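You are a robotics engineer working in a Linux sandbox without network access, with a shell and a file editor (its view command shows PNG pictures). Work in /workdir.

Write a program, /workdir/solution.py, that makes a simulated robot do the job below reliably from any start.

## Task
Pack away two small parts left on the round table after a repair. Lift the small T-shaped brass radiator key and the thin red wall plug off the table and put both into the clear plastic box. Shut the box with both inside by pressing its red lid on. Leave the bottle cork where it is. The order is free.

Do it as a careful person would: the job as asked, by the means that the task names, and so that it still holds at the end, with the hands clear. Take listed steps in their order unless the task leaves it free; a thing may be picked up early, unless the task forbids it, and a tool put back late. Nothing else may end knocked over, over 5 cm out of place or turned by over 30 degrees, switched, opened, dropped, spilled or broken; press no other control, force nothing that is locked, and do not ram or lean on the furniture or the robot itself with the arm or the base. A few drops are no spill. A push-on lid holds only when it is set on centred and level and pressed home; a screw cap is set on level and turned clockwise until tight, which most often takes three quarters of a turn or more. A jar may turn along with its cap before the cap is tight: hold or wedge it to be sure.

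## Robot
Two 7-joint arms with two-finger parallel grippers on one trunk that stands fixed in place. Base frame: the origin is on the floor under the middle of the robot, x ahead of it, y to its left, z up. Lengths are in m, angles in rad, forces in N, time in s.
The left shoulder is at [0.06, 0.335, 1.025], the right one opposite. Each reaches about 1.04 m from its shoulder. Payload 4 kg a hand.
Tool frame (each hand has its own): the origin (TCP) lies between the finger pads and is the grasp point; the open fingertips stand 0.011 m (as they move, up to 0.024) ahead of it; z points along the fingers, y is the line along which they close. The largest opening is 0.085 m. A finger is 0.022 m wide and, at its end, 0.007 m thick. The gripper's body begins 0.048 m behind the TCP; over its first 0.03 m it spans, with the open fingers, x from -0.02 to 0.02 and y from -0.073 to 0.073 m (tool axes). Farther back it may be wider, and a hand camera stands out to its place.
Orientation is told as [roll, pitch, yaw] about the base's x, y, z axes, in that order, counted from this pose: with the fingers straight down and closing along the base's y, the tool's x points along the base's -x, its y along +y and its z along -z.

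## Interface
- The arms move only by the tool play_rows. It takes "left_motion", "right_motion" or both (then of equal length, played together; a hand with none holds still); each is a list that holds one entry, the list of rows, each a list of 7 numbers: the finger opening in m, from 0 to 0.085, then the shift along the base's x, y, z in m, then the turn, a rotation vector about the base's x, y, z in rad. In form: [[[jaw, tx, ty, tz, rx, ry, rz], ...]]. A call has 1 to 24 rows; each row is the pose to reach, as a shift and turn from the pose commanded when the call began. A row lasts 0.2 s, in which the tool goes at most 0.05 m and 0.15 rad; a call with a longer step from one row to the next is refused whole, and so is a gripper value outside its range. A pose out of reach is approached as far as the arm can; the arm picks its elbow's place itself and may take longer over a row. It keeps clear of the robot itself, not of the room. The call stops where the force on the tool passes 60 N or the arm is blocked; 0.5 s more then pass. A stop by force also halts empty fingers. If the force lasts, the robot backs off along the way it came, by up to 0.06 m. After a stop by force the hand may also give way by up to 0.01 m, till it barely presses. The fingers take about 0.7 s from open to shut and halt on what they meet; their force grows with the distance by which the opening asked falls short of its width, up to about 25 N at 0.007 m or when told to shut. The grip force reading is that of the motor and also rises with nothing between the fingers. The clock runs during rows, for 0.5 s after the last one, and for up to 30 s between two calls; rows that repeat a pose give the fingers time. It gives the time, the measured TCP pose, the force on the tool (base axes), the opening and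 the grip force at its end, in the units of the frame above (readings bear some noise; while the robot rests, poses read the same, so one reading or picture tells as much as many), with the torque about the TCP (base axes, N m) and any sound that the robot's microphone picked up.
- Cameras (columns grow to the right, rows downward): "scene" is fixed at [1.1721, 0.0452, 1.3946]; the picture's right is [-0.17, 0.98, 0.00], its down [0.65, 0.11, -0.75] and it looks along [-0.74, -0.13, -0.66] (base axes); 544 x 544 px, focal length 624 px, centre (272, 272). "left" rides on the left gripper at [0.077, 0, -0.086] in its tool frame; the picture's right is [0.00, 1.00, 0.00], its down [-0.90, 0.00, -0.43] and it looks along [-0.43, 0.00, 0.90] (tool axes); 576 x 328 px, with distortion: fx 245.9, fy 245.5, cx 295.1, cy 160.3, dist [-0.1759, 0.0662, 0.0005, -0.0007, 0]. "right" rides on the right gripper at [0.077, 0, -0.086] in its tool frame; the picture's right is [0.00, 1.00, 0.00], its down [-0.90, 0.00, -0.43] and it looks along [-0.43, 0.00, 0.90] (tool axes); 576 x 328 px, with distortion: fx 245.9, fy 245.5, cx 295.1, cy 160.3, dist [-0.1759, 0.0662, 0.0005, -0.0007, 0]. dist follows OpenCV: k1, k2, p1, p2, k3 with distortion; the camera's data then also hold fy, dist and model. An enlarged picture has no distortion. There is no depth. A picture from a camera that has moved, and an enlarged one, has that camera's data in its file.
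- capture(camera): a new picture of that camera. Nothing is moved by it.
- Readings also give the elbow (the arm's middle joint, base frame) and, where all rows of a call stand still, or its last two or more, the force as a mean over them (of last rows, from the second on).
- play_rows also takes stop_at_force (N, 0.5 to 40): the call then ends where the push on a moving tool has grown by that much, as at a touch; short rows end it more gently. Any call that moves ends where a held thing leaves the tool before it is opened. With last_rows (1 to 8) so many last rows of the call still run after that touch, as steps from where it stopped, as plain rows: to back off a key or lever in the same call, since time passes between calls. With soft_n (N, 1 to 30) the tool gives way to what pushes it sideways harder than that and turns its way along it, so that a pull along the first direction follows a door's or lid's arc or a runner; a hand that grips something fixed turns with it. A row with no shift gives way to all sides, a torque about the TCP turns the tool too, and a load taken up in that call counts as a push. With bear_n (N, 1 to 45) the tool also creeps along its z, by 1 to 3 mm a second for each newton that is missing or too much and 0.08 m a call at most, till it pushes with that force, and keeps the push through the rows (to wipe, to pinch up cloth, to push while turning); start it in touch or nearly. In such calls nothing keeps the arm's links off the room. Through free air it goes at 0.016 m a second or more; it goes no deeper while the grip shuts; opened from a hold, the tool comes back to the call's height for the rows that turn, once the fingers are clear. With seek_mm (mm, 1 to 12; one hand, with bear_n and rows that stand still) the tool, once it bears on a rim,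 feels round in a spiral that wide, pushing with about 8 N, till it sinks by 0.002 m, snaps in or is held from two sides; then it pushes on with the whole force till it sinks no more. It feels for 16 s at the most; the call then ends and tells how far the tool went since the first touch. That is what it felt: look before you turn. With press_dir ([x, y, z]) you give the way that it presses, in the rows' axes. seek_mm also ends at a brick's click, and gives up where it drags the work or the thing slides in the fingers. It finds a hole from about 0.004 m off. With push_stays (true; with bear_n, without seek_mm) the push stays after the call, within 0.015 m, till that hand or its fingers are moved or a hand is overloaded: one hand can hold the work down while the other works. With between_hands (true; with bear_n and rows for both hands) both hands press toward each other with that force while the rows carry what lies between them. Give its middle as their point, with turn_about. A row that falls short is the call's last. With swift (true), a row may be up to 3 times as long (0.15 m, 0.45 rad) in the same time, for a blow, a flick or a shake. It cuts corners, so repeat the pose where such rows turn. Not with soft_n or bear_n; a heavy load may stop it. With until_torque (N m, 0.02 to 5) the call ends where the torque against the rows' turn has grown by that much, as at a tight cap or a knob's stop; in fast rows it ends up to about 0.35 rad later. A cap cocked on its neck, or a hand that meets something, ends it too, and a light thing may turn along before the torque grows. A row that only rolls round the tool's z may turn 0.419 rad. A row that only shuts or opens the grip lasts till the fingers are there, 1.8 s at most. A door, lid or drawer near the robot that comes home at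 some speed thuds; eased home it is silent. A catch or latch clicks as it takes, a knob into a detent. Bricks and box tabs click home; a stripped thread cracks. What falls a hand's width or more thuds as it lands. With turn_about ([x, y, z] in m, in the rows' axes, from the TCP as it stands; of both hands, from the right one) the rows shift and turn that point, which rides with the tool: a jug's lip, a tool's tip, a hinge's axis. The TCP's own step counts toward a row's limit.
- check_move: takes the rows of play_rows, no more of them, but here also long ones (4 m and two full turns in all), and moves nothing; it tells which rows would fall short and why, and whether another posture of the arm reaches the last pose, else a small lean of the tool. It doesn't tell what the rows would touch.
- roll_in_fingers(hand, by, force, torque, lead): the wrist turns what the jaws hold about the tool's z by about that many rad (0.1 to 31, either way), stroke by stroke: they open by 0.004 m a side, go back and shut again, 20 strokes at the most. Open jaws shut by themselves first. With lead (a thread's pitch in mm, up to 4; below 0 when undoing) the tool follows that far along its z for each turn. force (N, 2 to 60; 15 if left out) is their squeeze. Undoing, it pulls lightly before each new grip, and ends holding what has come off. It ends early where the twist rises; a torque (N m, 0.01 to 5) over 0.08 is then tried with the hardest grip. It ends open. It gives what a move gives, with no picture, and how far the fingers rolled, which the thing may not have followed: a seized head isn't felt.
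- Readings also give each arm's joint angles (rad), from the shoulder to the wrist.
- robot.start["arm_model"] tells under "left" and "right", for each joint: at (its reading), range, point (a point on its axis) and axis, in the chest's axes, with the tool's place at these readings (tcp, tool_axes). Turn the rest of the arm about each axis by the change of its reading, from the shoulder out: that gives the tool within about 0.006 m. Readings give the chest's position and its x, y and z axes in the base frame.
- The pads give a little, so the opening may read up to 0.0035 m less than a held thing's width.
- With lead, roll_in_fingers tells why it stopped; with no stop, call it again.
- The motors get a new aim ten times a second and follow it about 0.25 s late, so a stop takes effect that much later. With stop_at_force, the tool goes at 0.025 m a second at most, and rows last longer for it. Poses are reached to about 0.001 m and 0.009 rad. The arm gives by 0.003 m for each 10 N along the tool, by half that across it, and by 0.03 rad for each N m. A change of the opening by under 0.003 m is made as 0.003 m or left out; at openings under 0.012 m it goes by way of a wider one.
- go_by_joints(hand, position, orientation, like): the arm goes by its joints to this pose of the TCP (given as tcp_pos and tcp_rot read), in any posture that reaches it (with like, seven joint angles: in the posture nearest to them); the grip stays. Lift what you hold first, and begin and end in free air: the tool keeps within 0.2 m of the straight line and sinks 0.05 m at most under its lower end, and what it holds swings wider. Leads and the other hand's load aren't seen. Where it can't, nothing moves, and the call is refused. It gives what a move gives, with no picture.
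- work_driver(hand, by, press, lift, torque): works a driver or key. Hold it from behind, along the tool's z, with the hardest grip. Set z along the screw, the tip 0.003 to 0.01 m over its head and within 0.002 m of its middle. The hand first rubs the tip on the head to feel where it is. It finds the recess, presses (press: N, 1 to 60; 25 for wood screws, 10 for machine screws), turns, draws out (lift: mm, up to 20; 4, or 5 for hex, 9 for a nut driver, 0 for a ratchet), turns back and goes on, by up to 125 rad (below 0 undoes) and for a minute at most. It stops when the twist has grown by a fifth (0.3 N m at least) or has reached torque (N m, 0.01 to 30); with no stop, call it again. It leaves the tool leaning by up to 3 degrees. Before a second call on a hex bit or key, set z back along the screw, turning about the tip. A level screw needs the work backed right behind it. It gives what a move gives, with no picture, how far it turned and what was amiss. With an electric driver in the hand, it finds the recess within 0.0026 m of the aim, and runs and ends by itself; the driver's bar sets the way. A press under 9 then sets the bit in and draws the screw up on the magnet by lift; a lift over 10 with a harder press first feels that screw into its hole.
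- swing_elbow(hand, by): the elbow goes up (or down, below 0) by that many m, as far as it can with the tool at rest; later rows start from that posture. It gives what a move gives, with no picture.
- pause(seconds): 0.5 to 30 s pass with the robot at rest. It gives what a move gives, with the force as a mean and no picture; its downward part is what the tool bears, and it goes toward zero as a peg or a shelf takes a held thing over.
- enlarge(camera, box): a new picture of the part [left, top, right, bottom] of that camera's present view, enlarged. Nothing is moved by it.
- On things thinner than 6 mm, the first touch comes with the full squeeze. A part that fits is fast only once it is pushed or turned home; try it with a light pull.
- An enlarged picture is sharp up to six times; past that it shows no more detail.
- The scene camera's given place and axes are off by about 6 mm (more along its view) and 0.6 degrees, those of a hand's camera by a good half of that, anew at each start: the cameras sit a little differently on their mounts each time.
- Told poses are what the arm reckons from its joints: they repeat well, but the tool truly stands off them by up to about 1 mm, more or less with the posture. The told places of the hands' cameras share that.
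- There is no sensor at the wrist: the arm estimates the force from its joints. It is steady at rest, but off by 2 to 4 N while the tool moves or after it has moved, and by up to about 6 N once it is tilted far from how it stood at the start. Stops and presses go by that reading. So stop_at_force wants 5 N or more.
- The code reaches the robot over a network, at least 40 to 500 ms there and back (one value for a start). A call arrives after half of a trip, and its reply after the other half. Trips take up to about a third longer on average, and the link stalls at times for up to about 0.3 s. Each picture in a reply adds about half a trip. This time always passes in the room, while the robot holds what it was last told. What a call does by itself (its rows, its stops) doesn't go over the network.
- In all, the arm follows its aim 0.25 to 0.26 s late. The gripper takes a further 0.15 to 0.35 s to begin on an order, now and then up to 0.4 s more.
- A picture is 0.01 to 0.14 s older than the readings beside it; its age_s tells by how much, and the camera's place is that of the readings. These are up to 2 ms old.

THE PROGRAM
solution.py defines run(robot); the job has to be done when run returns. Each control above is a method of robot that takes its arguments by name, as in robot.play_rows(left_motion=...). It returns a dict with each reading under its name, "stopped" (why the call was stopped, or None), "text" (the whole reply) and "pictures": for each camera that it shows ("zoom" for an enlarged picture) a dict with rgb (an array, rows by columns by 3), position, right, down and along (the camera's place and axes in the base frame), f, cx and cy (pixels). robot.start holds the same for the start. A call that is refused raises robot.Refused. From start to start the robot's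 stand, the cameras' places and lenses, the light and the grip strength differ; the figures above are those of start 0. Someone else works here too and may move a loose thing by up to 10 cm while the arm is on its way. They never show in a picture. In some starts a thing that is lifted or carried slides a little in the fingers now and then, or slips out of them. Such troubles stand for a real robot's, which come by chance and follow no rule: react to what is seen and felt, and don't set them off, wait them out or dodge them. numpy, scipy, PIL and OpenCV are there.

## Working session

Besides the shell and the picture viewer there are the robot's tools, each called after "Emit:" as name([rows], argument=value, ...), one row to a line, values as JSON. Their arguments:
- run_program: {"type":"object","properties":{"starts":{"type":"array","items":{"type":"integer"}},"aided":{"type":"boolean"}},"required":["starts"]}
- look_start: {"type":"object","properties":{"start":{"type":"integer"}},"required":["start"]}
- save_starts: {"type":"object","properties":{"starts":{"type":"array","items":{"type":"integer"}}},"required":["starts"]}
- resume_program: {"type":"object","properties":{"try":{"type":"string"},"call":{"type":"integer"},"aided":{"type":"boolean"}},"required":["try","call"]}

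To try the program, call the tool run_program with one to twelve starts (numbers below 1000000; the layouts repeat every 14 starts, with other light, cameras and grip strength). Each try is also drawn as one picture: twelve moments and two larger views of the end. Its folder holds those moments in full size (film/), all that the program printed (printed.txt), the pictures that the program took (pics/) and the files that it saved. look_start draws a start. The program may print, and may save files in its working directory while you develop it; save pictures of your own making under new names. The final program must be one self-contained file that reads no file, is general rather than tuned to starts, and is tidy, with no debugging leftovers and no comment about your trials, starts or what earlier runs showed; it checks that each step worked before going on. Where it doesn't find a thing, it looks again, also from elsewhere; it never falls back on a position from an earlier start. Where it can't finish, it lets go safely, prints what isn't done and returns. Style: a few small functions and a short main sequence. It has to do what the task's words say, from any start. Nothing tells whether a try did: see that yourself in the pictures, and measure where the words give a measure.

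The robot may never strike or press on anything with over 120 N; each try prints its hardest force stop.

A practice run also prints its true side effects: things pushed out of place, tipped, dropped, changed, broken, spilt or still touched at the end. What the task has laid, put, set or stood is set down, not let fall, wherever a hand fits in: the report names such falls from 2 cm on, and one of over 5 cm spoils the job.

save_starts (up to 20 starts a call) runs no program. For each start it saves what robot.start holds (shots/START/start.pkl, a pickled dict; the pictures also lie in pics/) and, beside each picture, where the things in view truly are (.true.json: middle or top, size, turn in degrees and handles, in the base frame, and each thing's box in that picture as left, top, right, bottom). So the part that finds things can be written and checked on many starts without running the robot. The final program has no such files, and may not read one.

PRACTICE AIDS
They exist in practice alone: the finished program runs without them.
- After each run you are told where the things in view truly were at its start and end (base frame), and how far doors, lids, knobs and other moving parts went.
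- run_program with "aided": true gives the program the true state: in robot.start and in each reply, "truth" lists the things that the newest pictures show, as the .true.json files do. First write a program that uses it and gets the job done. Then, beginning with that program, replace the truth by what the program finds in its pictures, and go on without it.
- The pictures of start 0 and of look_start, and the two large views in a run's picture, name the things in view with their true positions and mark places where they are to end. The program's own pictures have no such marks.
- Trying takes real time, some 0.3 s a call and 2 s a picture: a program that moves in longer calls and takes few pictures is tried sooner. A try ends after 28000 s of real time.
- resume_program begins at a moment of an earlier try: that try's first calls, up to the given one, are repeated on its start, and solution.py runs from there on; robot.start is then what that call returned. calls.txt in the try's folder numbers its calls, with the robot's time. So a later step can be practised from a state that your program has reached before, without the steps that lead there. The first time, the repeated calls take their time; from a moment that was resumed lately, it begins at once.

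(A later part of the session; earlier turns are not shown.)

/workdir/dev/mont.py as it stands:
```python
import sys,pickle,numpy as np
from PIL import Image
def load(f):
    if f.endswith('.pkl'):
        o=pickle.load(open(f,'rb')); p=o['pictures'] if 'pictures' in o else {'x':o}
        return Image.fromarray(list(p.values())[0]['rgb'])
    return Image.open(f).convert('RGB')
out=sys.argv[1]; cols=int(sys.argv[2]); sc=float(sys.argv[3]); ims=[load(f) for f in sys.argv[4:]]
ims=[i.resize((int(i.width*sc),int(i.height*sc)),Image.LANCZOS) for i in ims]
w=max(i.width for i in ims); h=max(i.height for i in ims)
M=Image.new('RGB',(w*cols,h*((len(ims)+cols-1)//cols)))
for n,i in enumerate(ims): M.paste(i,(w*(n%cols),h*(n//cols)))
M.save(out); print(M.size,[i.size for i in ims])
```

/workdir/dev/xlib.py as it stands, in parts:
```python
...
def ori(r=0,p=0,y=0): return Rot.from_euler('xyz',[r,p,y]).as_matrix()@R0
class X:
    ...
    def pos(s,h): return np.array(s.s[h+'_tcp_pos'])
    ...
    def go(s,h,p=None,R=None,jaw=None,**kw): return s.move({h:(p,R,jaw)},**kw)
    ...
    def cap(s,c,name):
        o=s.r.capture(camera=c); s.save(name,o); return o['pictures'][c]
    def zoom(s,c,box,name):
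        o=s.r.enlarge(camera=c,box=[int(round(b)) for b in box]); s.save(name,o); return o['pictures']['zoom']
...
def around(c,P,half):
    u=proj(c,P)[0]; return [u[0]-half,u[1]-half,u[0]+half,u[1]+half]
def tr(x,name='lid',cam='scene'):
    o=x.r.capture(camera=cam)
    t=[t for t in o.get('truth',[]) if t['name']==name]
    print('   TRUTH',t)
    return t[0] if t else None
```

View /tmp/m0.png

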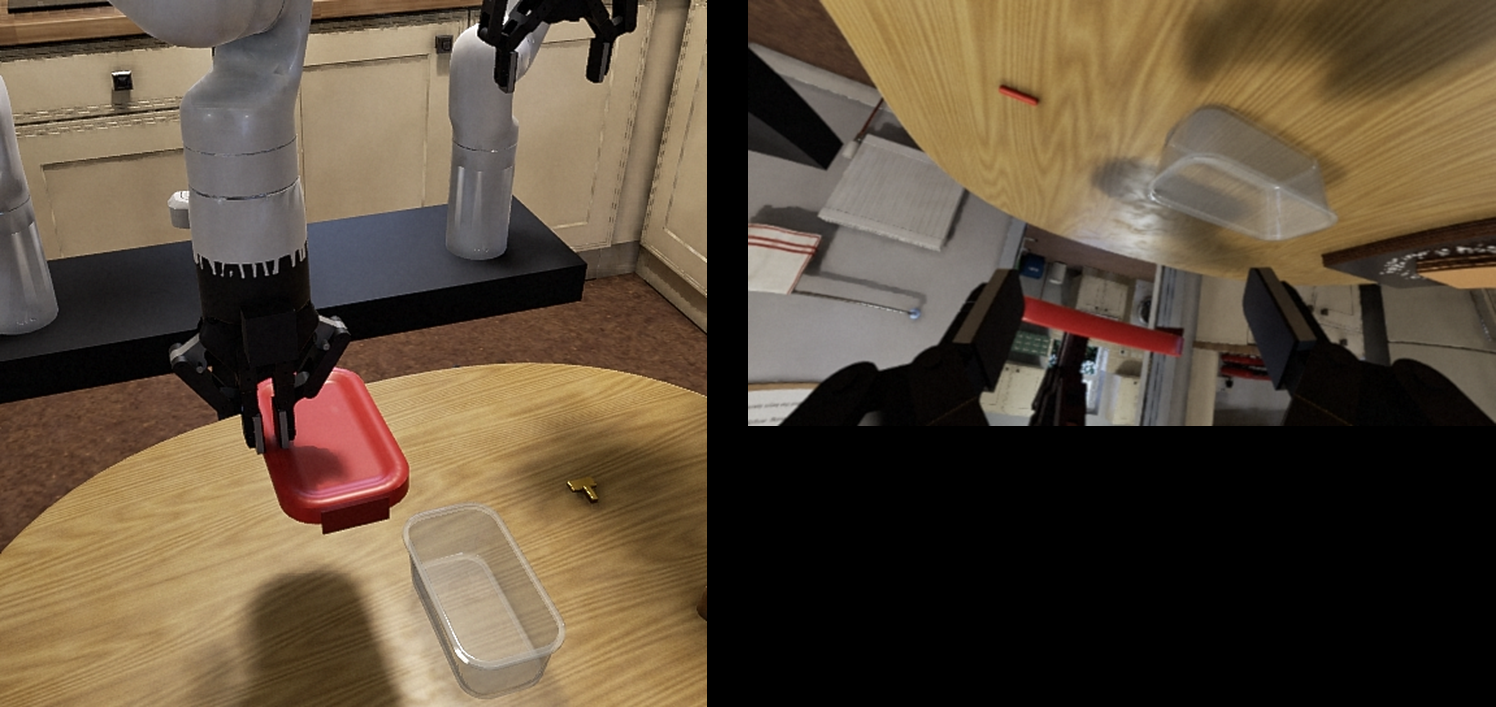

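```bash
cd /workdir; cat > dev/e4.py <<'EOF'
def run(robot):
    x=X(robot)
    lid=np.array([0.719,-0.17,0.763]); box=np.array([0.70,0.048,0.78])
    lean=-0.25; a=-0.0
    R=ori(0,-0.057+lean,0)
    g=np.array([lid[0]+a-0.022*np.sin(-lean),lid[1]-0.041,0.81])
    x.go('right',g,R,jaw=0.028)
    g[2]=0.80; x.go('right',g,R)
    g[2]=0.785; x.go('right',g,R,step=0.001,stop_at_force=5)
    x.go('right',None,None,jaw=0,hold=2)
    tr(x,cam='right')
    x.go('right',x.pos('right')+[0,0,0.03],R,step=0.005)
    tr(x,cam='right')
    R=ori(0,lean,0)
    x.go('right',[g[0],g[1],0.88],R,step=0.02)
    t=tr(x,cam='right')
    off=x.pos('right')-t['centre']
    x.go('right',[box[0]+off[0],box[1]+off[1],0.87],R,step=0.02)
    x.go('right',[box[0]+off[0],box[1]+off[1],0.855],R,step=0.02)
    t=tr(x,cam='right'); x.cap('scene','sc0')
    x.go('right',[box[0]+off[0],box[1]+off[1],0.82],R,step=0.002,stop_at_force=6)
    t=tr(x,cam='right'); tr(x,'food box')
    x.go('right',None,None,jaw=0.025,hold=2)
    x.go('right',x.pos('right')+[0,0,0.03],R,step=0.01)
    t=tr(x,cam='right')
    x.go('right',[0.6,-0.1,0.95],R,jaw=0)
    sc=x.cap('scene','sc1')
    x.zoom('scene',around(sc,box+[0,0,0.02],90),'z1')
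    R=ori(0,-0.3,0)
    x.go('right',[box[0]-0.007,box[1],0.86],R)
    for F in (6,12,20,30,40):
        x.go('right',x.pos('right')-[0,0,0.03],R,step=0.002,stop_at_force=F)
        t=tr(x,cam='right')
        x.go('right',x.pos('right')+[0,0,0.012],R)
    x.go('right',[0.6,-0.1,0.95],R,jaw=0)
    t=tr(x,cam='right')
    x.zoom('scene',around(sc,box+[0,0,0.02],90),'z2')
EOF
cat dev/xlib.py dev/e4.py > solution.py
```

```text
(no output)
```

Emit:
run_program(starts=[1], aided=true)

```text
start 1: the program ran to its end; ended at 62 s after 41 calls; force stops 0; side effects: none; picture: runs/005_start1/film.png
truly, at the start (base frame, m): radiator key middle [0.59, 0.218, 0.754], turned 0.0 degrees; food box middle [0.7, 0.048, 0.78], turned 0.0 degrees; wall plug middle [0.5, -0.002, 0.753], turned 0.0 degrees
truly, at the end (base frame, m): radiator key middle [0.59, 0.218, 0.754], turned 0.0 degrees; food box middle [0.675, 0.009, 0.78], turned 1.0 degrees; wall plug middle [0.5, -0.002, 0.753], turned 0.0 degrees; lid middle [0.675, 0.009, 0.809], turned 1.0 degrees; dining table middle [0.8, 0.048, 0.375], turned 3.0 degrees; cork middle [0.75, 0.248, 0.764], turned 0.0 degrees
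8.0 right [0.5996, -0.1008, 0.9506] [0.005, -0.252, -0.002] F [0.2, 0.0, 2.0] T [0.02, 0.2, 0.05] w 0.0 25.8 
31.3 right [0.694, 0.047, 0.8601] [-0.003, -0.297, -0.004] F [0.5, 0.3, 1.8] T [-0.2, 0.23, 0.05] w 0.0 25.7 
34.9 right [0.694, 0.0476, 0.8408] [0.0, -0.298, 0.0] F [1.5, -0.1, 3.6] T [-0.16, 0.37, 0.18] w 0.0 22.3 stopped in row 14 (right hand): the force on the tool change
   TRUTH [{'name': 'lid', 'centre': [0.7, 0.047, 0.811], 'size': [0.17, 0.098, 0.017], 'yaw': 0.0, 'tilt': 0, 'foot_top_z': [0.802, 0.819]}]
37.1 right [0.6941, 0.0488, 0.852] [0.0, -0.298, 0.0] F [0.7, -0.3, 2.4] T [0.03, 0.23, 0.1] w 0.0 26.2 
40.5 right [0.6937, 0.049, 0.8408] [0.005, -0.302, -0.002] F [-0.4, 0.4, 3.3] T [-0.08, 0.19, 0.15] w 0.0 21.8 stopped in row 13 (right hand): the force on the tool change
   TRUTH [{'name': 'lid', 'centre': [0.7, 0.048, 0.811], 'size': [0.17, 0.098, 0.017], 'yaw': 0.0, 'tilt': 0, 'foot_top_z': [0.802, 0.819]}]
41.8 right [0.6933, 0.0485, 0.8514] [-0.004, -0.299, 0.003] F [2.0, 0.7, 0.0] T [-0.15, 0.3, -0.05] w 0.0 25.2 
45.8 right [0.6942, 0.049, 0.8407] [0.002, -0.309, -0.001] F [-1.0, -0.1, 4.1] T [0.01, 0.08, 0.09] w 0.0 22.3 stopped in row 16 (right hand): the force on the tool change
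   TRUTH [{'name': 'lid', 'centre': [0.701, 0.048, 0.811], 'size': [0.17, 0.098, 0.017], 'yaw': 0.0, 'tilt': 0, 'foot_top_z': [0.802, 0.819]}]
47.3 right [0.6931, 0.0484, 0.8507] [-0.002, -0.288, 0.0] F [-0.9, -0.7, 2.5] T [0.08, 0.05, 0.01] w 0.0 25.7 
51.2 right [0.6946, 0.0491, 0.8399] [0.009, -0.314, -0.007] F [-5.3, -3.4, 24.7] T [-0.14, 0.52, 0.12] w 0.0 22.0 
   TRUTH [{'name': 'lid', 'centre': [0.701, 0.048, 0.81], 'size': [0.17, 0.098, 0.017], 'yaw': 0.0, 'tilt': 0, 'foot_top_z': [0.802, 0.819]}]
52.7 right [0.6948, 0.0491, 0.8403] [0.0, -0.295, 0.002] F [1.1, 1.0, 10.2] T [-0.15, 0.08, -0.04] w 0.0 21.7 
56.6 right [0.6956, 0.0501, 0.8388] [0.003, -0.309, -0.002] F [-11.6, -7.1, 43.3] T [-0.24, 0.78, 0.11] w 0.0 22.0 
    ['heard: snap']
   TRUTH [{'name': 'lid', 'centre': [0.702, 0.049, 0.809], 'size': [0.17, 0.098, 0.017], 'yaw': 0.0, 'tilt': 0, 'foot_top_z': [0.801, 0.818]}]
57.9 right [0.6963, 0.0503, 0.8389] [0.003, -0.304, -0.002] F [-3.6, -2.2, 28.7] T [-0.12, 0.52, 0.1] w 0.0 21.8 
60.6 right [0.5972, -0.101, 0.9266] [-0.014, -0.284, 0.011] F [0.6, -1.0, 2.3] T [0.11, 0.23, 0.02] w 0.0 26.0 
   TRUTH [{'name': 'lid', 'centre': [0.675, 0.009, 0.809], 'size': [0.17, 0.098, 0.017], 'yaw': 1.0, 'tilt': 0, 'foot_top_z': [0.801, 0.818]}]
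```

```bash
cd /workdir/runs/005_start1; head -28 printed.txt | cut -c1-200; python3 ../../dev/mont.py /tmp/m0.png 3 1 sc0.pkl z1.pkl z2.pkl
```

```text
3.0 right [0.7133, -0.2107, 0.8101] [0.0, -0.305, -0.002] F [-0.5, -0.9, 2.1] T [0.13, -0.06, 0.15] w 0.0275 0.0 
4.0 right [0.7136, -0.2117, 0.7999] [0.0, -0.307, -0.002] F [0.8, 1.2, 3.2] T [-0.23, 0.26, -0.02] w 0.0275 0.1 
7.0 right [0.714, -0.2112, 0.7932] [0.002, -0.305, -0.002] F [1.1, 0.8, 4.1] T [-0.31, 0.27, 0.23] w 0.0275 0.0 stopped in row 11 (right hand): the force on the tool change
8.7 right [0.714, -0.2115, 0.7936] [0.002, -0.307, 0.007] F [1.6, -0.7, 5.1] T [-0.03, 0.52, 0.11] w 0.0119 31.7 
   TRUTH [{'name': 'lid', 'centre': [0.719, -0.169, 0.764], 'size': [0.17, 0.098, 0.017], 'yaw': 0.0, 'tilt': 3, 'foot_top_z': [0.75, 0.777]}]
11.3 right [0.7134, -0.2111, 0.8231] [0.0, -0.305, -0.001] F [0.5, 0.2, 0.8] T [-0.1, 0.14, -0.04] w 0.0119 31.4 
   TRUTH [{'name': 'lid', 'centre': [0.719, -0.169, 0.793], 'size': [0.17, 0.098, 0.017], 'yaw': 0.0, 'tilt': 3, 'foot_top_z': [0.779, 0.807]}]
13.2 right [0.7135, -0.2107, 0.8792] [-0.002, -0.246, 0.002] F [0.4, 0.9, 2.4] T [-0.13, 0.23, 0.05] w 0.0119 30.9 
   TRUTH [{'name': 'lid', 'centre': [0.718, -0.168, 0.849], 'size': [0.17, 0.098, 0.017], 'yaw': 0.0, 'tilt': 0, 'foot_top_z': [0.84, 0.858]}]
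16.6 right [0.696, 0.0057, 0.8699] [0.002, -0.258, 0.0] F [1.3, -1.1, 1.3] T [-0.02, 0.26, 0.12] w 0.0119 31.4 
17.6 right [0.6957, 0.005, 0.8569] [-0.002, -0.248, 0.0] F [0.9, 1.1, 2.0] T [-0.24, 0.21, -0.07] w 0.0119 32.0 
   TRUTH [{'name': 'lid', 'centre': [0.7, 0.047, 0.825], 'size': [0.17, 0.098, 0.017], 'yaw': 0.0, 'tilt': 0, 'foot_top_z': [0.817, 0.834]}]
21.4 right [0.6957, 0.0048, 0.841] [-0.002, -0.246, 0.0] F [0.4, 1.6, 3.5] T [-0.37, 0.24, -0.05] w 0.0119 32.1 stopped in row 11 (right hand): the force on the tool change
   TRUTH [{'name': 'lid', 'centre': [0.7, 0.047, 0.811], 'size': [0.17, 0.098, 0.017], 'yaw': 0.0, 'tilt': 0, 'foot_top_z': [0.802, 0.819]}]
   TRUTH [{'name': 'food box', 'centre': [0.699, 0.047, 0.78], 'size': [0.162, 0.09, 0.061], 'yaw': 0.0, 'tilt': 0, 'foot_top_z': [0.75, 0.811]}]
23.9 right [0.6957, 0.0049, 0.8411] [-0.002, -0.246, 0.0] F [0.5, 1.6, 3.2] T [-0.36, 0.22, -0.07] w 0.0248 0.0 
25.4 right [0.6954, 0.0053, 0.8707] [-0.003, -0.257, 0.002] F [1.1, 0.4, 0.8] T [-0.19, 0.26, 0.0] w 0.0248 0.0 
   TRUTH [{'name': 'lid', 'centre': [0.699, 0.048, 0.811], 'size': [0.17, 0.098, 0.017], 'yaw': 0.0, 'tilt': 0, 'foot_top_z': [0.802, 0.819]}]
28.0 right [0.5996, -0.1008, 0.9506] [0.005, -0.252, -0.002] F [0.2, 0.0, 2.0] T [0.02, 0.2, 0.05] w 0.0 25.8 
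31.3 right [0.694, 0.047, 0.8601] [-0.003, -0.297, -0.004] F [0.5, 0.3, 1.8] T [-0.2, 0.23, 0.05] w 0.0 25.7 
34.9 right [0.694, 0.0476, 0.8408] [0.0, -0.298, 0.0] F [1.5, -0.1, 3.6] T [-0.16, 0.37, 0.18] w 0.0 22.3 stopped in row 14 (right hand): the force on the tool change
   TRUTH [{'name': 'lid', 'centre': [0.7, 0.047, 0.811], 'size': [0.17, 0.098, 0.017], 'yaw': 0.0, 'tilt': 0, 'foot_top_z': [0.802, 0.819]}]
37.1 right [0.6941, 0.0488, 0.852] [0.0, -0.298, 0.0] F [0.7, -0.3, 2.4] T [0.03, 0.23, 0.1] w 0.0 26.2 
40.5 right [0.6937, 0.049, 0.8408] [0.005, -0.302, -0.002] F [-0.4, 0.4, 3.3] T [-0.08, 0.19, 0.15] w 0.0 21.8 stopped in row 13 (right hand): the force on the tool change
   TRUTH [{'name': 'lid', 'centre': [0.7, 0.048, 0.811], 'size': [0.17, 0.098, 0.017], 'yaw': 0.0, 'tilt': 0, 'foot_top_z': [0.802, 0.819]}]
41.8 right [0.6933, 0.0485, 0.8514] [-0.004, -0.299, 0.003] F [2.0, 0.7, 0.0] T [-0.15, 0.3, -0.05] w 0.0 25.2 
45.8 right [0.6942, 0.049, 0.8407] [0.002, -0.309, -0.001] F [-1.0, -0.1, 4.1] T [0.01, 0.08, 0.09] w 0.0 22.3 stopped in row 16 (right hand): the force on the tool change
   TRUTH [{'name': 'lid', 'centre': [0.701, 0.048, 0.811], 'size': [0.17, 0.098, 0.017], 'yaw': 0.0, 'tilt': 0, 'foot_top_z': [0.802, 0.819]}]
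(1632, 544) [(544, 544), (544, 544), (544, 544)]
```

View /tmp/m0.png

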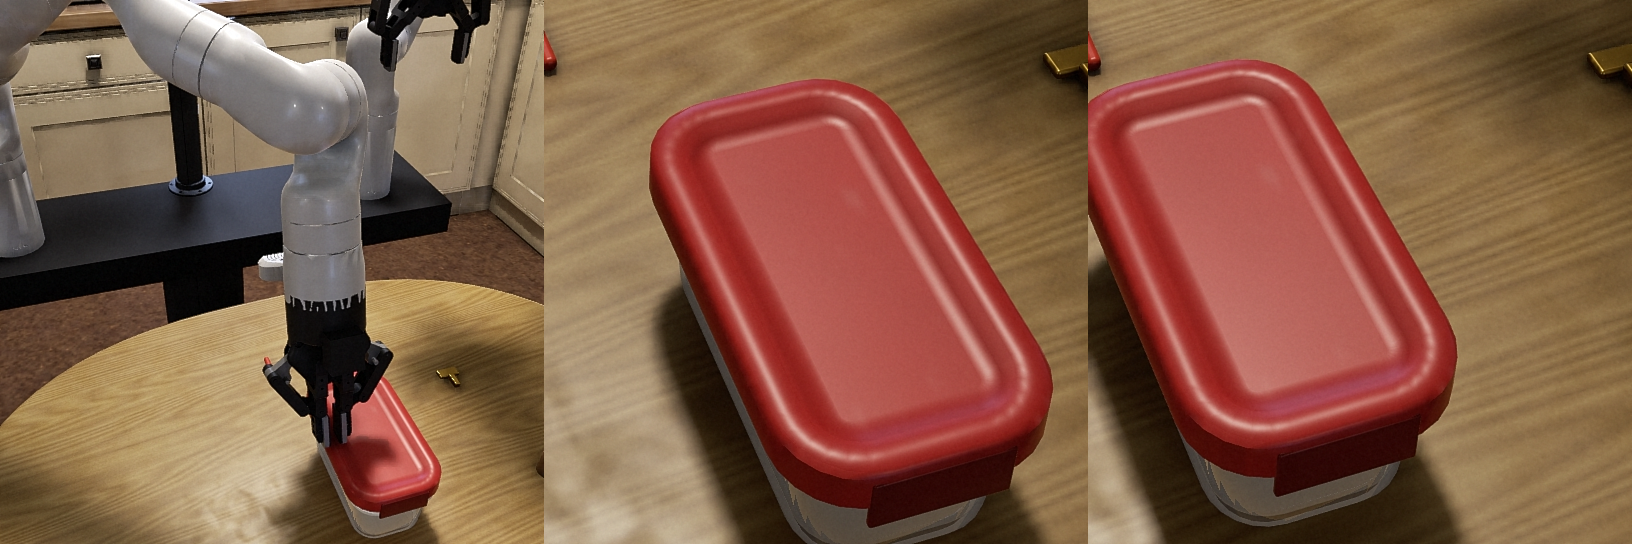

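```bash
cd /workdir; cat >> dev/xlib.py <<'EOF'
def tl(x,cam='right'):
    o=x.r.capture(camera=cam); d={t['name']:t for t in o['truth']}
    return d
def lean(yaw,p,heading=0): return Rot.from_euler('z',heading).as_matrix()@Rot.from_euler('y',-p).as_matrix()@ori(0,0,yaw)
EOF
cat > dev/e5.py <<'EOF'
def run(robot):
    x=X(robot); x.rep=lambda h:None
    lid=np.array([0.719,-0.17,0.763]); box=np.array([0.70,0.048,0.78])
    x.go('right',[0.55,-0.2,1.0],ori(0,0,-1.5))
    x.go('right',[0.65,-0.2,0.9],ori(0,0,-3.0))
    ln=0.25; a=-0.01
    R=lean(np.pi,ln+0.057)
    g=np.array([lid[0]+a-0.022*np.sin(ln),lid[1]-0.041,0.81])
    x.go('right',g,R,jaw=0.028)
    g[2]=0.80; x.go('right',g,R)
    g[2]=0.785; x.go('right',g,R,step=0.001,stop_at_force=5)
    x.go('right',None,None,jaw=0,hold=2)
    print(x.s['text'])
    x.go('right',x.pos('right')+[0,0,0.03],R,step=0.005)
    R=lean(np.pi,ln)
    x.go('right',[g[0],g[1],0.88],R,step=0.02)
    x.cap('right','held')
    for dx,dy,dw in [(0,0,0),(0.002,0,0),(0.004,0,0),(-0.002,0,0),(-0.004,0,0),(0,0.002,0),(0,0.004,0),(0,-0.003,0),(0,0,0.03),(0,0,0.06),(0.006,0,0),(0,0.006,0),(-0.006,0,0)]:
        d=tl(x); dd=tl(x,'scene'); b=dd['food box']; l=d['lid']
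        R=lean(np.pi,ln,np.radians(b['yaw'])+dw)
        x.go('right',[x.pos('right')[0],x.pos('right')[1],0.865],R)
        l=tl(x)['lid']
        p=x.pos('right')+np.array(b['centre'])-l['centre']+[dx,dy,0]
        p[2]=0.862; x.go('right',p,R,step=0.02)
        l0=tl(x)['lid']
        p[2]=0.835; x.go('right',p,R,step=0.002,stop_at_force=6)
        l=tl(x)['lid']; b1=tl(x,'scene')['food box']
        print((dx,dy,dw),'before',np.round(np.array(l0['centre'])-b['centre'],3)[:2],'z',x.pos('right')[2],x.s['right_ft_force'],'lid',l['centre'],l['tilt'],l['yaw'],'box',b['centre'],'->',b1['centre'],b1['yaw'],b1['tilt'])
        x.go('right',x.pos('right')+[0,0,0.028],R,step=0.005)
EOF
cat dev/xlib.py dev/e5.py > solution.py
```

```text
(no output)
```

Emit:
run_program(starts=[1], aided=true)

```text
start 1: the program ran to its end; ended at 141 s after 139 calls; force stops 0; side effects: food box/cap is still touched; picture: runs/006_start1/film.png
truly, at the start (base frame, m): radiator key middle [0.59, 0.218, 0.754], turned 0.0 degrees; food box middle [0.7, 0.048, 0.78], turned 0.0 degrees; wall plug middle [0.5, -0.002, 0.753], turned 0.0 degrees
truly, at the end (base frame, m): radiator key middle [0.59, 0.218, 0.754], turned 0.0 degrees; food box middle [0.694, 0.049, 0.78], turned 0.0 degrees; wall plug middle [0.5, -0.002, 0.753], turned 0.0 degrees; lid middle [0.688, 0.05, 0.852], turned 0.0 degrees; dining table middle [0.8, 0.048, 0.375], turned 3.0 degrees; cork middle [0.75, 0.248, 0.764], turned 0.0 degrees; coaster middle [1.103, 0.085, 0.781], turned 2.0 degrees; cork-backed place mat middle [1.103, 0.066, 0.767], turned 5.0 degrees; cork-backed place mat middle [1.102, 0.065, 0.762], turned 5.0 degrees; coaster middle [1.105, 0.085, 0.786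], turned 4.0 degrees; cork-backed place mat middle [1.101, 0.066, 0.757], turned 4.0 degrees; cork-backed place mat middle [1.1, 0.065, 0.752], turned 3.0 degrees; coaster middle [1.103, 0.085, 0.772], turned -2.0 degrees; coaster middle [1.105, 0.085, 0.777], turned 0.0 degrees
33, 0.461, -1.564, 1.522, 0.463, 1.613, 2.332]
left_elbow: [0.1872, 0.46, 1.4051]
right_tcp_pos: [0.7039, -0.2113, 0.7929]
right_tcp_rot: [0.0, 0.306, -3.142]
right_ft_force: [0.8, 0.8, 6.0]
right_mean force: [0.44, 0.51, 5.27]
right_wrist_torque: [-0.17, 0.27, 0.06]
right_gripper_width: 0.0119
right_gripper_force: 32.1
right_joint angles: [0.222, 0.881, 0.023, 1.398, 0.082, 0.565, -0.272]
right_elbow: [0.3781, -0.2642, 1.2921]
right joints allow a turn about the tool's z of: [3.491, -4.014]
chest position: [0.0, -0.0001, 1.0248]
chest axes: [[1.0, 0.0, 0.0001], [0.0, 1.0, 0.0], [-0.0001, 0.0, 1.0]]
(0, 0, 0) before [-0.001  0.   ] z 0.8409 [0.8, 0.3, 3.3] lid [0.7, 0.048, 0.811] 0 0.0 box [0.7, 0.048, 0.78] -> [0.7, 0.048, 0.78] 0.0 0
(0.002, 0, 0) before [0.002 0.   ] z 0.8494 [0.9, 0.1, 3.4] lid [0.702, 0.049, 0.819] 0 0.0 box [0.7, 0.048, 0.78] -> [0.7, 0.048, 0.78] 0.0 0
(0.004, 0, 0) before [0.004 0.   ] z 0.8462 [-0.5, 0.1, 4.3] lid [0.704, 0.048, 0.815] 4 0.0 box [0.7, 0.048, 0.78] -> [0.7, 0.048, 0.78] 0.0 0
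(-0.002, 0, 0) before [-0.002  0.   ] z 0.8449 [0.0, 0.0, 3.7] lid [0.699, 0.048, 0.815] 4 0.0 box [0.7, 0.048, 0.78] -> [0.698, 0.048, 0.78] 0.0 0
(-0.004, 0, 0) before [-0.004  0.001] z 0.8436 [0.0, 0.0, 2.4] lid [0.695, 0.049, 0.814] 2 0.0 box [0.698, 0.048, 0.78] -> [0.694, 0.049, 0.78] 0.0 0
(0, 0.002, 0) before [0.    0.003] z 0.8496 [-0.6, -1.1, 3.6] lid [0.694, 0.052, 0.819] 1 0.0 box [0.694, 0.049, 0.78] -> [0.694, 0.049, 0.78] 0.0 0
(0, 0.004, 0) before [-0.001  0.004] z 0.8496 [-0.2, -1.5, 3.9] lid [0.694, 0.053, 0.819] 0 0.0 box [0.694, 0.049, 0.78] -> [0.694, 0.049, 0.78] 0.0 0
(0, -0.003, 0) before [ 0.    -0.003] z 0.8464 [1.1, -0.1, 2.3] lid [0.694, 0.047, 0.819] 4 0.0 box [0.694, 0.049, 0.78] -> [0.694, 0.049, 0.78] 0.0 0
(0, 0, 0.03) before [0. 0.] z 0.8497 [0.7, 1.0, 3.6] lid [0.695, 0.049, 0.822] 3 2.0 box [0.694, 0.049, 0.78] -> [0.694, 0.049, 0.78] 0.0 0
(0, 0, 0.06) before [0. 0.] z 0.8495 [0.6, 0.7, 4.3] lid [0.694, 0.049, 0.821] 3 4.0 box [0.694, 0.049, 0.78] -> [0.694, 0.049, 0.78] 0.0 0
(0.006, 0, 0) before [0.005 0.   ] z 0.8495 [1.0, 0.7, 3.4] lid [0.7, 0.05, 0.821] 3 0.0 box [0.694, 0.049, 0.78] -> [0.694, 0.049, 0.78] 0.0 0
(0, 0.006, 0) before [0.    0.006] z 0.8497 [0.5, 0.3, 3.0] lid [0.694, 0.054, 0.82] 2 0.0 box [0.694, 0.049, 0.78] -> [0.694, 0.049, 0.78] 0.0 0
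(-0.006, 0, 0) before [-0.006  0.001] z 0.852 [1.5, 0.2, 3.0] lid [0.689, 0.05, 0.824] 4 0.0 box [0.694, 0.049, 0.78] -> [0.694, 0.049, 0.78] 0.0 0
```

```bash
cd /workdir; cat > dev/e6.py <<'EOF'
def T(x): return {t['name']:t for t in x.s['truth']}
def run(robot):
    x=X(robot); x.rep=lambda h:None
    lid=np.array([0.719,-0.17,0.763]); box=np.array([0.70,0.048,0.78])
    x.go('right',[0.55,-0.2,1.0],ori(0,0,-1.5))
    x.go('right',[0.65,-0.2,0.9],ori(0,0,-3.0))
    ln=0.25; a=-0.01
    R=lean(np.pi,ln+0.057)
    g=np.array([lid[0]+a-0.022*np.sin(ln),lid[1]-0.041,0.81])
    x.go('right',g,R,jaw=0.028)
    g[2]=0.80; x.go('right',g,R)
    g[2]=0.785; x.go('right',g,R,step=0.001,stop_at_force=5)
    x.go('right',None,None,jaw=0,hold=2)
    x.go('right',x.pos('right')+[0,0,0.03],R,step=0.005)
    R=lean(np.pi,ln)
    x.go('right',[g[0],g[1],0.88],R,step=0.02)
    x.cap('right','held')
    off=x.pos('right')-T(x)['lid']['centre']
    print(off)
    tilt=Rot.from_rotvec([-0.075,0.04,0])
    corner=np.array([0.075,0.038,0])
    for dx,dy,dw in [(0,0,0),(0.003,0,0),(-0.003,0,0),(0,0.003,0),(0,-0.003,0),(0.003,0.003,0),(-0.003,-0.003,0),(0.003,-0.003,0),(-0.003,0.003,0),(0,0,0.03),(0,0,-0.03),(0,0,0)]:
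        b=T(x)['food box']
        Y=Rot.from_euler('z',np.radians(b['yaw'])+dw)
        c=np.array([b['centre'][0]+dx,b['centre'][1]+dy,0.811])
        def at(shift,k):
            Q=Rot.from_rotvec(tilt.as_rotvec()*k)
            return c+Y.apply(np.array(shift)+corner+Q.apply(off-corner)),(Y*Q).as_matrix()@R
        x.go('right',*at([0.004,0.004,0.025],1),step=0.02)
        x.go('right',*at([0.004,0.004,0.003],1),step=0.004,stop_at_force=6); s1=x.s['stopped']
        x.go('right',*at([-0.003,-0.003,0.003],1),step=0.002); b2=T(x)['food box']
        x.go('right',*at([-0.0025,-0.0025,0.003],0),n=4); f=x.s['right_ft_force']
        x.go('right',*at([-0.002,-0.002,-0.005],0),step=0.002,stop_at_force=6)
        l=T(x)['lid']; b1=T(x)['food box']
        print((dx,dy,dw),bool(s1),f,'z',x.pos('right')[2],x.s['right_ft_force'],'lid',l['centre'],l['tilt'],l['yaw'],'box',b['centre'],'->',b2['centre'],b2['tilt'],b1['centre'],b1['yaw'],b1['tilt'])
        x.go('right',x.pos('right')+[0,0,0.028],None,step=0.005)
        l=T(x)['lid']; print('    off',np.round(x.pos('right')-l['centre'],4),l['tilt'])
EOF
cat dev/xlib.py dev/e6.py > solution.py
```

```text
(no output)
```

Emit:
run_program(starts=[1], aided=true)

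```text
start 1: the program ran to its end; ended at 145 s after 81 calls; force stops 0; side effects: food box/cap is still touched; picture: runs/007_start1/film.png
truly, at the start (base frame, m): radiator key middle [0.59, 0.218, 0.754], turned 0.0 degrees; food box middle [0.7, 0.048, 0.78], turned 0.0 degrees; wall plug middle [0.5, -0.002, 0.753], turned 0.0 degrees
truly, at the end (base frame, m): radiator key middle [0.59, 0.218, 0.754], turned 0.0 degrees; food box middle [0.669, 0.024, 0.78], turned -2.0 degrees; wall plug middle [0.5, -0.002, 0.753], turned 0.0 degrees; lid middle [0.669, 0.024, 0.839], turned -2.0 degrees; dining table middle [0.8, 0.048, 0.375], turned 3.0 degrees; cork middle [0.75, 0.248, 0.764], turned 0.0 degrees
 1.7] z 0.8409 [0.2, 0.1, 4.2] lid [0.699, 0.047, 0.811] 0 0.0 box [0.7, 0.048, 0.78] -> [0.697, 0.046, 0.78] 0 [0.699, 0.046, 0.78] -1.0 0
    off [-0.0147 -0.0423  0.0305] 0
(0.003, 0, 0) False [0.1, -0.5, 6.5] z 0.8456 [0.4, -0.5, 2.0] lid [0.698, 0.045, 0.814] 3 -1.0 box [0.698, 0.046, 0.78] -> [0.698, 0.044, 0.78] 0 [0.698, 0.045, 0.78] -2.0 0
    off [-0.0147 -0.0418  0.0314] 3
(-0.003, 0, 0) False [0.2, 1.1, 1.8] z 0.8406 [1.1, 0.5, 4.2] lid [0.693, 0.043, 0.811] 0 -2.0 box [0.698, 0.044, 0.78] -> [0.691, 0.042, 0.78] 0 [0.693, 0.043, 0.78] -2.0 0
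    off [-0.0156 -0.0424  0.0298] 0
(0, 0.003, 0) False [0.8, 1.1, 8.0] z 0.8493 [-0.2, 0.7, 2.5] lid [0.69, 0.044, 0.819] 0 -2.0 box [0.693, 0.043, 0.78] -> [0.69, 0.042, 0.78] 0 [0.691, 0.042, 0.78] -2.0 0
    off [-0.0154 -0.0417  0.0298] 0
(0, -0.003, 0) False [1.6, 0.1, 3.4] z 0.8405 [-1.3, -0.6, 6.6] lid [0.688, 0.038, 0.811] 0 -2.0 box [0.69, 0.042, 0.78] -> [0.686, 0.037, 0.78] 0 [0.688, 0.038, 0.78] -2.0 0
    off [-0.0156 -0.0427  0.0306] 0
(0.003, 0.003, 0) False [1.0, 0.9, 8.2] z 0.8491 [1.1, 0.2, 3.8] lid [0.689, 0.039, 0.819] 0 -2.0 box [0.688, 0.038, 0.78] -> [0.688, 0.038, 0.78] 0 [0.688, 0.038, 0.78] -2.0 0
    off [-0.016  -0.0421  0.0299] 0
(-0.003, -0.003, 0) False [1.5, -0.4, 3.1] z 0.8403 [-1.2, -1.5, 7.3] lid [0.683, 0.034, 0.811] 0 -2.0 box [0.688, 0.038, 0.78] -> [0.682, 0.033, 0.78] 0 [0.682, 0.033, 0.78] -2.0 0
    off [-0.0155 -0.0423  0.03  ] 0
(0.003, -0.003, 0) False [0.4, -0.5, 3.2] z 0.8407 [-0.2, -0.6, 4.1] lid [0.684, 0.03, 0.811] 0 -2.0 box [0.683, 0.034, 0.78] -> [0.682, 0.029, 0.78] 0 [0.684, 0.029, 0.78] -2.0 0
    off [-0.0163 -0.0417  0.0295] 0
(-0.003, 0.003, 0) False [0.4, 0.4, 8.1] z 0.8492 [1.0, 1.4, 3.8] lid [0.679, 0.03, 0.819] 0 -2.0 box [0.684, 0.029, 0.78] -> [0.677, 0.028, 0.78] 0 [0.678, 0.028, 0.78] -2.0 0
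    off [-0.0157 -0.0422  0.0305] 0
(0, 0, 0.03) False [0.7, -0.3, 3.6] z 0.8408 [2.0, -1.5, 4.5] lid [0.675, 0.026, 0.811] 0 0.0 box [0.678, 0.028, 0.78] -> [0.675, 0.025, 0.78] 0 [0.675, 0.026, 0.78] 0.0 0
    off [-0.0146 -0.043   0.0295] 0
(0, 0, -0.03) False [1.4, 0.6, 2.9] z 0.8407 [0.6, -1.4, 4.9] lid [0.673, 0.025, 0.811] 0 -2.0 box [0.675, 0.026, 0.78] -> [0.672, 0.024, 0.78] 0 [0.672, 0.025, 0.78] -2.0 0
    off [-0.0155 -0.0424  0.0298] 0
(0, 0, 0) False [0.8, 1.7, 2.0] z 0.8408 [-0.8, 0.7, 3.6] lid [0.669, 0.024, 0.811] 0 -2.0 box [0.672, 0.025, 0.78] -> [0.669, 0.022, 0.78] 0 [0.669, 0.024, 0.78] -2.0 0
    off [-0.0152 -0.0419  0.03  ] 0
```

```bash
cd /workdir; cat > dev/motion.py <<'EOF'
import cv2
import numpy as np
from scipy.optimize import least_squares
from scipy.spatial.transform import Rotation

HANDS = ("left", "right")
UP = np.array([0.0, 0.0, 1.0])
OPEN = 0.085
REACH = 0.712
TOUCH_N = 6
CAMERA_AT = np.array([0.077, 0.0, -0.086])
CAMERA_SLANT = 0.29


def turn(x=0.0, y=0.0, z=0.0):
    return Rotation.from_rotvec([x, y, z]).as_matrix()


def level(angle, length=1.0):
    return length * np.array([np.cos(angle), np.sin(angle), 0.0])


def bearing(v):
    return np.arctan2(v[1], v[0])


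def wrap(angle, period=2 * np.pi):
    return (angle + period / 2) % period - period / 2


def attitude(heading, lean=(0.0, 0.0)):
    """Tool axes: fingers down, camera side toward `heading`, then the fingers swung toward `lean` by its length."""
    return turn(lean[1], -lean[0]) @ turn(z=heading) @ np.diag([1.0, -1.0, -1.0])


def tip_ahead(jaw):
    return np.sqrt(0.0575 ** 2 - (jaw / 2 - 0.005) ** 2) - 0.0333


class Rig:
    """The robot, its latest readings, and moves to absolute poses."""

    def __init__(self, robot):
        self.robot = robot
        self.now = dict(robot.start)
        self.jaw = dict.fromkeys(HANDS, OPEN)
        self.heard = ""
        joints = {hand: robot.start["arm_model"][hand] for hand in HANDS}
        self.shoulder = {h: np.add(j["point"][1], self.now["chest position"]) for h, j in joints.items()}
        self.hand_length = np.linalg.norm(np.subtract(joints["left"]["tcp"], joints["left"]["point"][5]))

    def pos(self, hand):
        return np.array(self.now[hand + "_tcp_pos"])

    def rot(self, hand):
        return Rotation.from_euler("xyz", self.now[hand + "_tcp_rot"]).as_matrix() @ np.diag([-1.0, 1.0, -1.0])

    def width(self, hand):
        return self.now[hand + "_gripper_width"]

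    def outward(self, hand, point):
        return bearing(point - self.shoulder[hand])

    def reaches(self, hand, pos, rot):
        wrist = pos - self.hand_length * rot[:, 2] - self.shoulder[hand]
        return 0.3 < np.linalg.norm(wrist) < REACH and abs(wrap(bearing(rot[:, 0]) - bearing(wrist))) < 2.3

    def angles(self, hand, rot):
        """Heading and lean of an attitude; the heading is counted the way that the wrist can turn."""
        z = rot[:, 2]
        lean = z[:2] / np.sinc(np.arccos(np.clip(-z[2], -1, 1)) / np.pi)
        middle = -0.3 if hand == "left" else 0.3
        heading = bearing(turn(-lean[1], lean[0]) @ rot[:, 0])
        return np.array([middle + wrap(heading - middle), *lean])

    def play(self, rows, **options):
        reply = self.robot.play_rows(**{hand + "_motion": [r] for hand, r in rows.items()}, **options)
        self.now.update(reply)
        self.heard = " ".join(line for line in reply["text"].splitlines() if line.startswith("heard"))
        return not reply["stopped"]

    def move_all(self, goals, step=0.045, **options):
        """Takes each hand straight to its (position, attitude). False if the move was stopped."""
        while True:
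            ways = {h: (pos - self.pos(h), self.angles(h, self.rot(h)), self.angles(h, rot))
                    for h, (pos, rot) in goals.items()}
            count = int(max(max(np.linalg.norm(shift) / step, (abs(b[0] - a[0]) + np.linalg.norm(b[1:] - a[1:])) / 0.14)
                            for shift, a, b in ways.values())) + 1
            rows = {hand: [] for hand in goals}
            for part in np.arange(1, min(count, 22) + 1) / count:
                for hand, (shift, a, b) in ways.items():
                    heading, *lean = a + part * (b - a)
                    spin = Rotation.from_matrix(attitude(heading, lean) @ self.rot(hand).T).as_rotvec()
                    rows[hand].append([self.jaw[hand], *(part * shift).tolist(), *spin.tolist()])
            if not self.play(rows, **options):
                return False
            if count <= 22 or "out of reach" in self.now["text"]:
                return True

    def move(self, hand, pos, rot=None, **options):
        return self.move_all({hand: (pos, self.rot(hand) if rot is None else rot)}, **options)

    def rise(self, hand, by, step=0.02):
        return self.move(hand, self.pos(hand) + by * UP, step=step)

    def touch(self, hand, pos, rot=None):
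        """Moves gently toward `pos`. True if something was met on the way."""
        return not self.move(hand, pos, rot, step=0.003, stop_at_force=TOUCH_N)

    def grip(self, hand, jaw):
        self.jaw[hand] = float(np.clip(jaw, 0.0, OPEN))
        self.play({hand: [[self.jaw[hand], 0, 0, 0, 0, 0, 0]] * 2})
        return self.width(hand)

    def picture(self, camera):
        return self.robot.capture(camera=camera)["pictures"][camera]
EOF
cat > dev/proxy.py <<'EOF'

import pickle
class Proxy:
    def __init__(s, robot):
        s._r = robot; s.start = robot.start; s.Refused = robot.Refused; s.n = 0; s.truth = {}; s.tag = ''
        s._see(robot.start); s.last=dict(robot.start)
        pickle.dump(robot.start, open('start.pkl', 'wb'))
    def _see(s, o):
        for t in o.get('truth', []):
            if t['name'] in ('lid', 'food box', 'wall plug', 'radiator key', 'cork'):
                old = s.truth.get(t['name'])
                s.truth[t['name']] = t
    def __getattr__(s, name):
        f = getattr(s._r, name)
        def call(**kw):
            o = f(**kw); s.n += 1; s._see(o)
            short = ' '.join(f"{n.split()[-1]}{t['centre']}y{t['yaw']:.0f}t{t['tilt']}".replace(' ', '') for n, t in sorted(s.truth.items()) if s.last.get('T'+n) != (t['centre'], t['yaw'], t['tilt']))
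            for n, t in s.truth.items(): s.last['T'+n] = (t['centre'], t['yaw'], t['tilt'])
            if name in ('capture', 'enlarge'):
                pickle.dump(dict(pic=list(o['pictures'].values())[0], truth=dict(s.truth), seen=[t['name'] for t in o.get('truth', [])], now={k: v for k, v in s.last.items() if k != 'pictures'}, cam=kw['camera'], tag=s.tag), open(f'p{s.n:03d}_{kw["camera"]}_{s.tag}.pkl', 'wb'))
                print(f'#{s.n} {name} {kw["camera"]} {s.tag} {short}')
            else:
                s.last.update(o)
                extra = [l[:150] for l in o['text'].split('\n') if not l.startswith(('left_', 'right_', 'time_s', 'chest')) and 'allow a turn' not in l]
                for h in ('left', 'right'):
                    if h + '_motion' in kw or kw.get('hand') == h:
                        print(f"#{s.n} {o['time_s']} {h[0]} {o[h+'_tcp_pos']} {o[h+'_tcp_rot']} F{o[h+'_ft_force']} w{o[h+'_gripper_width']}".replace(', ', ','), short, [e.replace('the force on the tool changed by as much as was asked; the commanded pose now lies on the row\'s line, as far along as the tool got'[:100], 'TOUCH')[:130] for e in extra] or '')
            return o
        return call
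EOF
cat > dev/a1.py <<'EOF'
TABLE=0.75
def tp(P,name):
    t=P.truth[name]; return np.array(t['centre']),np.radians(t['yaw'])
def cam_pose(rig,hand,target,heading,slant,dist):
    for extra in np.arange(0,0.8,0.05):
        rot=attitude(heading,level(heading,CAMERA_SLANT+slant+extra)[:2])
        pos=target-dist*rot@np.array([-np.sin(CAMERA_SLANT),0,np.cos(CAMERA_SLANT)])-rot@CAMERA_AT
        if rig.reaches(hand,pos,rot): break
    return pos,rot
def park(rig,hand):
    return rig.shoulder[hand]+[0.40,0,0.0],attitude(0,(0.5,0))
def pic(rig,P,cam,tag):
    P.tag=tag; return rig.picture(cam)
def pack(rig,P,name,hand,jaw,spot):
    for attempt in range(4):
        pic(rig,P,'scene','scene')
        c,yaw=tp(P,name)
        heading=wrap(yaw,np.pi)
        for ln in np.arange(0,0.8,0.05):
            rot=attitude(heading,level(heading,ln)[:2])
            if rig.reaches(hand,np.r_[c[:2],TABLE+0.12],rot): break
        rig.jaw[hand]=jaw
        rig.move(hand,np.r_[c[:2],TABLE+0.12],rot)
        pic(rig,P,hand,'pre_'+name.split()[-1])
        c2,yaw2=tp(P,name)
        if np.linalg.norm(c2-c)>0.005: print('MOVED',name,c,c2,yaw2); continue
        tip=np.r_[c[:2],TABLE]-rot[:,2]*tip_ahead(jaw)
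        rig.move(hand,tip+0.018*UP,rot,step=0.03)
        pic(rig,P,hand,'low_'+name.split()[-1])
        rig.touch(hand,tip-0.01*UP,rot)
        w=rig.grip(hand,0)
        rig.rise(hand,0.1)
        if rig.width(hand)<0.002: print('MISSED'); continue
        pic(rig,P,hand,'held_'+name.split()[-1])
        for again in range(3):
            b,by=tp(P,'food box')
            heading=wrap(by,np.pi)+(np.pi/2 if hand=='right' else -np.pi/2)
            for ln in np.arange(0,0.8,0.05):
                rot=attitude(heading,level(rig.outward(hand,b),ln)[:2])
                tip=np.r_[b[:2],TABLE+0.003]+level(wrap(by,np.pi),spot+ln*0.05)-rot[:,2]*0.024
                if rig.reaches(hand,tip+0.085*UP,rot): break
            ok=rig.move(hand,tip+0.085*UP,rot)
            pic(rig,P,hand,'over_box')
            if np.linalg.norm(tp(P,'food box')[0]-b)<0.004: break
            print('MOVED box')
        if rig.width(hand)<0.002: print('LOST'); continue
        rig.move(hand,tip+0.02*UP,rot,step=0.015,stop_at_force=10)
        rig.touch(hand,tip-0.01*UP,rot)
        rig.grip(hand,rig.width(hand)+0.012)
        rig.rise(hand,0.11)
        rig.jaw[hand]=OPEN
        rig.move(hand,*cam_pose(rig,hand,b,rig.outward(hand,b),0,0.25))
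        pic(rig,P,hand,'in_box')
        c,_=tp(P,name)
        if np.linalg.norm((c-tp(P,'food box')[0])[:2])<0.07: break
    rig.move(hand,*park(rig,hand))
def shut(rig,P,ln):
    hand,watch='right','left'
    for attempt in range(4):
        b,by=tp(P,'food box')
        rig.move(watch,*cam_pose(rig,watch,b+[0,0,0.03],rig.outward(watch,b)-0.45,0.5,0.30))
        pic(rig,P,watch,'watch_box')
        pic(rig,P,'scene','scene')
        l,ly=tp(P,'lid'); ly=wrap(ly,np.pi)
        rig.jaw[hand]=OPEN
        rig.move(hand,*cam_pose(rig,hand,l,ly,0,0.24))
        pic(rig,P,hand,'lid_top')
        l,ly=tp(P,'lid'); ly=wrap(ly,np.pi)
        rot=attitude(ly,level(ly,ln+0.057)[:2])
        tip=np.r_[l[:2],TABLE+0.018]+turn(z=ly)@[-0.015,-0.042,0]-rot[:,2]*0.023+UP*0.011*np.sin(ln)
        rig.jaw[hand]=0.03
        rig.move(hand,tip+0.015*UP,rot)
        pic(rig,P,hand,'lid_low')
        if np.linalg.norm(tp(P,'lid')[0]-l)>0.004: print('MOVED lid'); rig.rise(hand,0.1); continue
        rig.touch(hand,tip-0.01*UP,rot)
        rig.grip(hand,0)
        rig.rise(hand,0.02,step=0.005)
        rot=attitude(ly,level(ly,ln)[:2])
        rig.move(hand,rig.pos(hand)+0.06*UP,rot,step=0.02)
        pic(rig,P,hand,'lid_held')
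        if rig.width(hand)<0.005: print('LOST lid'); continue
        pic(rig,P,watch,'watch_box')
        b,by=tp(P,'food box'); by=wrap(by,np.pi)
        off=turn(z=-ly)@(rig.pos(hand)-tp(P,'lid')[0])
        seat=np.r_[b[:2],TABLE+0.061]
        rig.move(hand,seat+turn(z=by)@off+0.03*UP,turn(z=by-ly)@rot,step=0.03)
        pic(rig,P,watch,'watch_lid'); pic(rig,P,hand,'lid_held')
        if rig.width(hand)<0.005: print('LOST lid'); rig.rise(hand,0.05); continue
        off=turn(z=-by)@(rig.pos(hand)-tp(P,'lid')[0]); R=turn(z=-ly)@rot
        corner=np.array([0.075,0.038,0])
        def at(shift,k):
            Q=turn(-0.075*k,0.04*k)
            return seat+turn(z=by)@(np.array(shift)+corner+Q@(off-corner)),turn(z=by)@Q@R
        rig.move(hand,*at([0.005,0.005,0.022],1),step=0.02)
        rig.touch(hand,*at([0.005,0.005,0.003],1))
        rig.move(hand,*at([-0.004,-0.004,0.003],1),step=0.002)
        rig.move(hand,*at([-0.0035,-0.0035,0.003],0),step=0.002)
        rig.touch(hand,*at([-0.003,-0.003,-0.006],0))
        pic(rig,P,watch,'watch_seat')
        rig.grip(hand,0.026)
        rig.rise(hand,0.03)
        pic(rig,P,watch,'watch_set')
        l,ly=tp(P,'lid')
        if l[2]>0.8125 or l[2]<0.8: print('NOT SEATED'); break
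        rig.jaw[hand]=0
        for k in np.arange(0.0,0.8,0.05):
            rot=attitude(by,level(rig.outward(hand,b),k)[:2])
            tip=np.r_[l[:2],TABLE+0.066]-rot[:,2]*0.024
            if rig.reaches(hand,tip+0.02*UP,rot): break
        rig.move(hand,tip+0.02*UP,rot)
        rig.touch(hand,tip-0.01*UP,rot)
        for F in (30,45):
            rig.play({hand:[[0,0,0,0,0,0,0]]*10},bear_n=F,press_dir=[0,0,-1])
            if rig.heard: break
        rig.rise(hand,0.08)
        pic(rig,P,watch,'watch_shut')
        break
def run(robot):
    P=Proxy(robot); rig=Rig(P)
    rig.move_all({h:park(rig,h) for h in HANDS})
    for h in HANDS: pic(rig,P,h,'park')
    pack(rig,P,'radiator key','left',0.05,-0.012)
    pack(rig,P,'wall plug','right',0.03,0.025)
    shut(rig,P,[0.3,0.45,0.6,0.7][int(robot.start['left_tcp_pos'][0]*1e4)%4])
    rig.move_all({h:park(rig,h) for h in HANDS})
    pic(rig,P,'scene','end')
EOF
cat dev/motion.py dev/proxy.py dev/a1.py > solution.py
```

```text
(no output)
```

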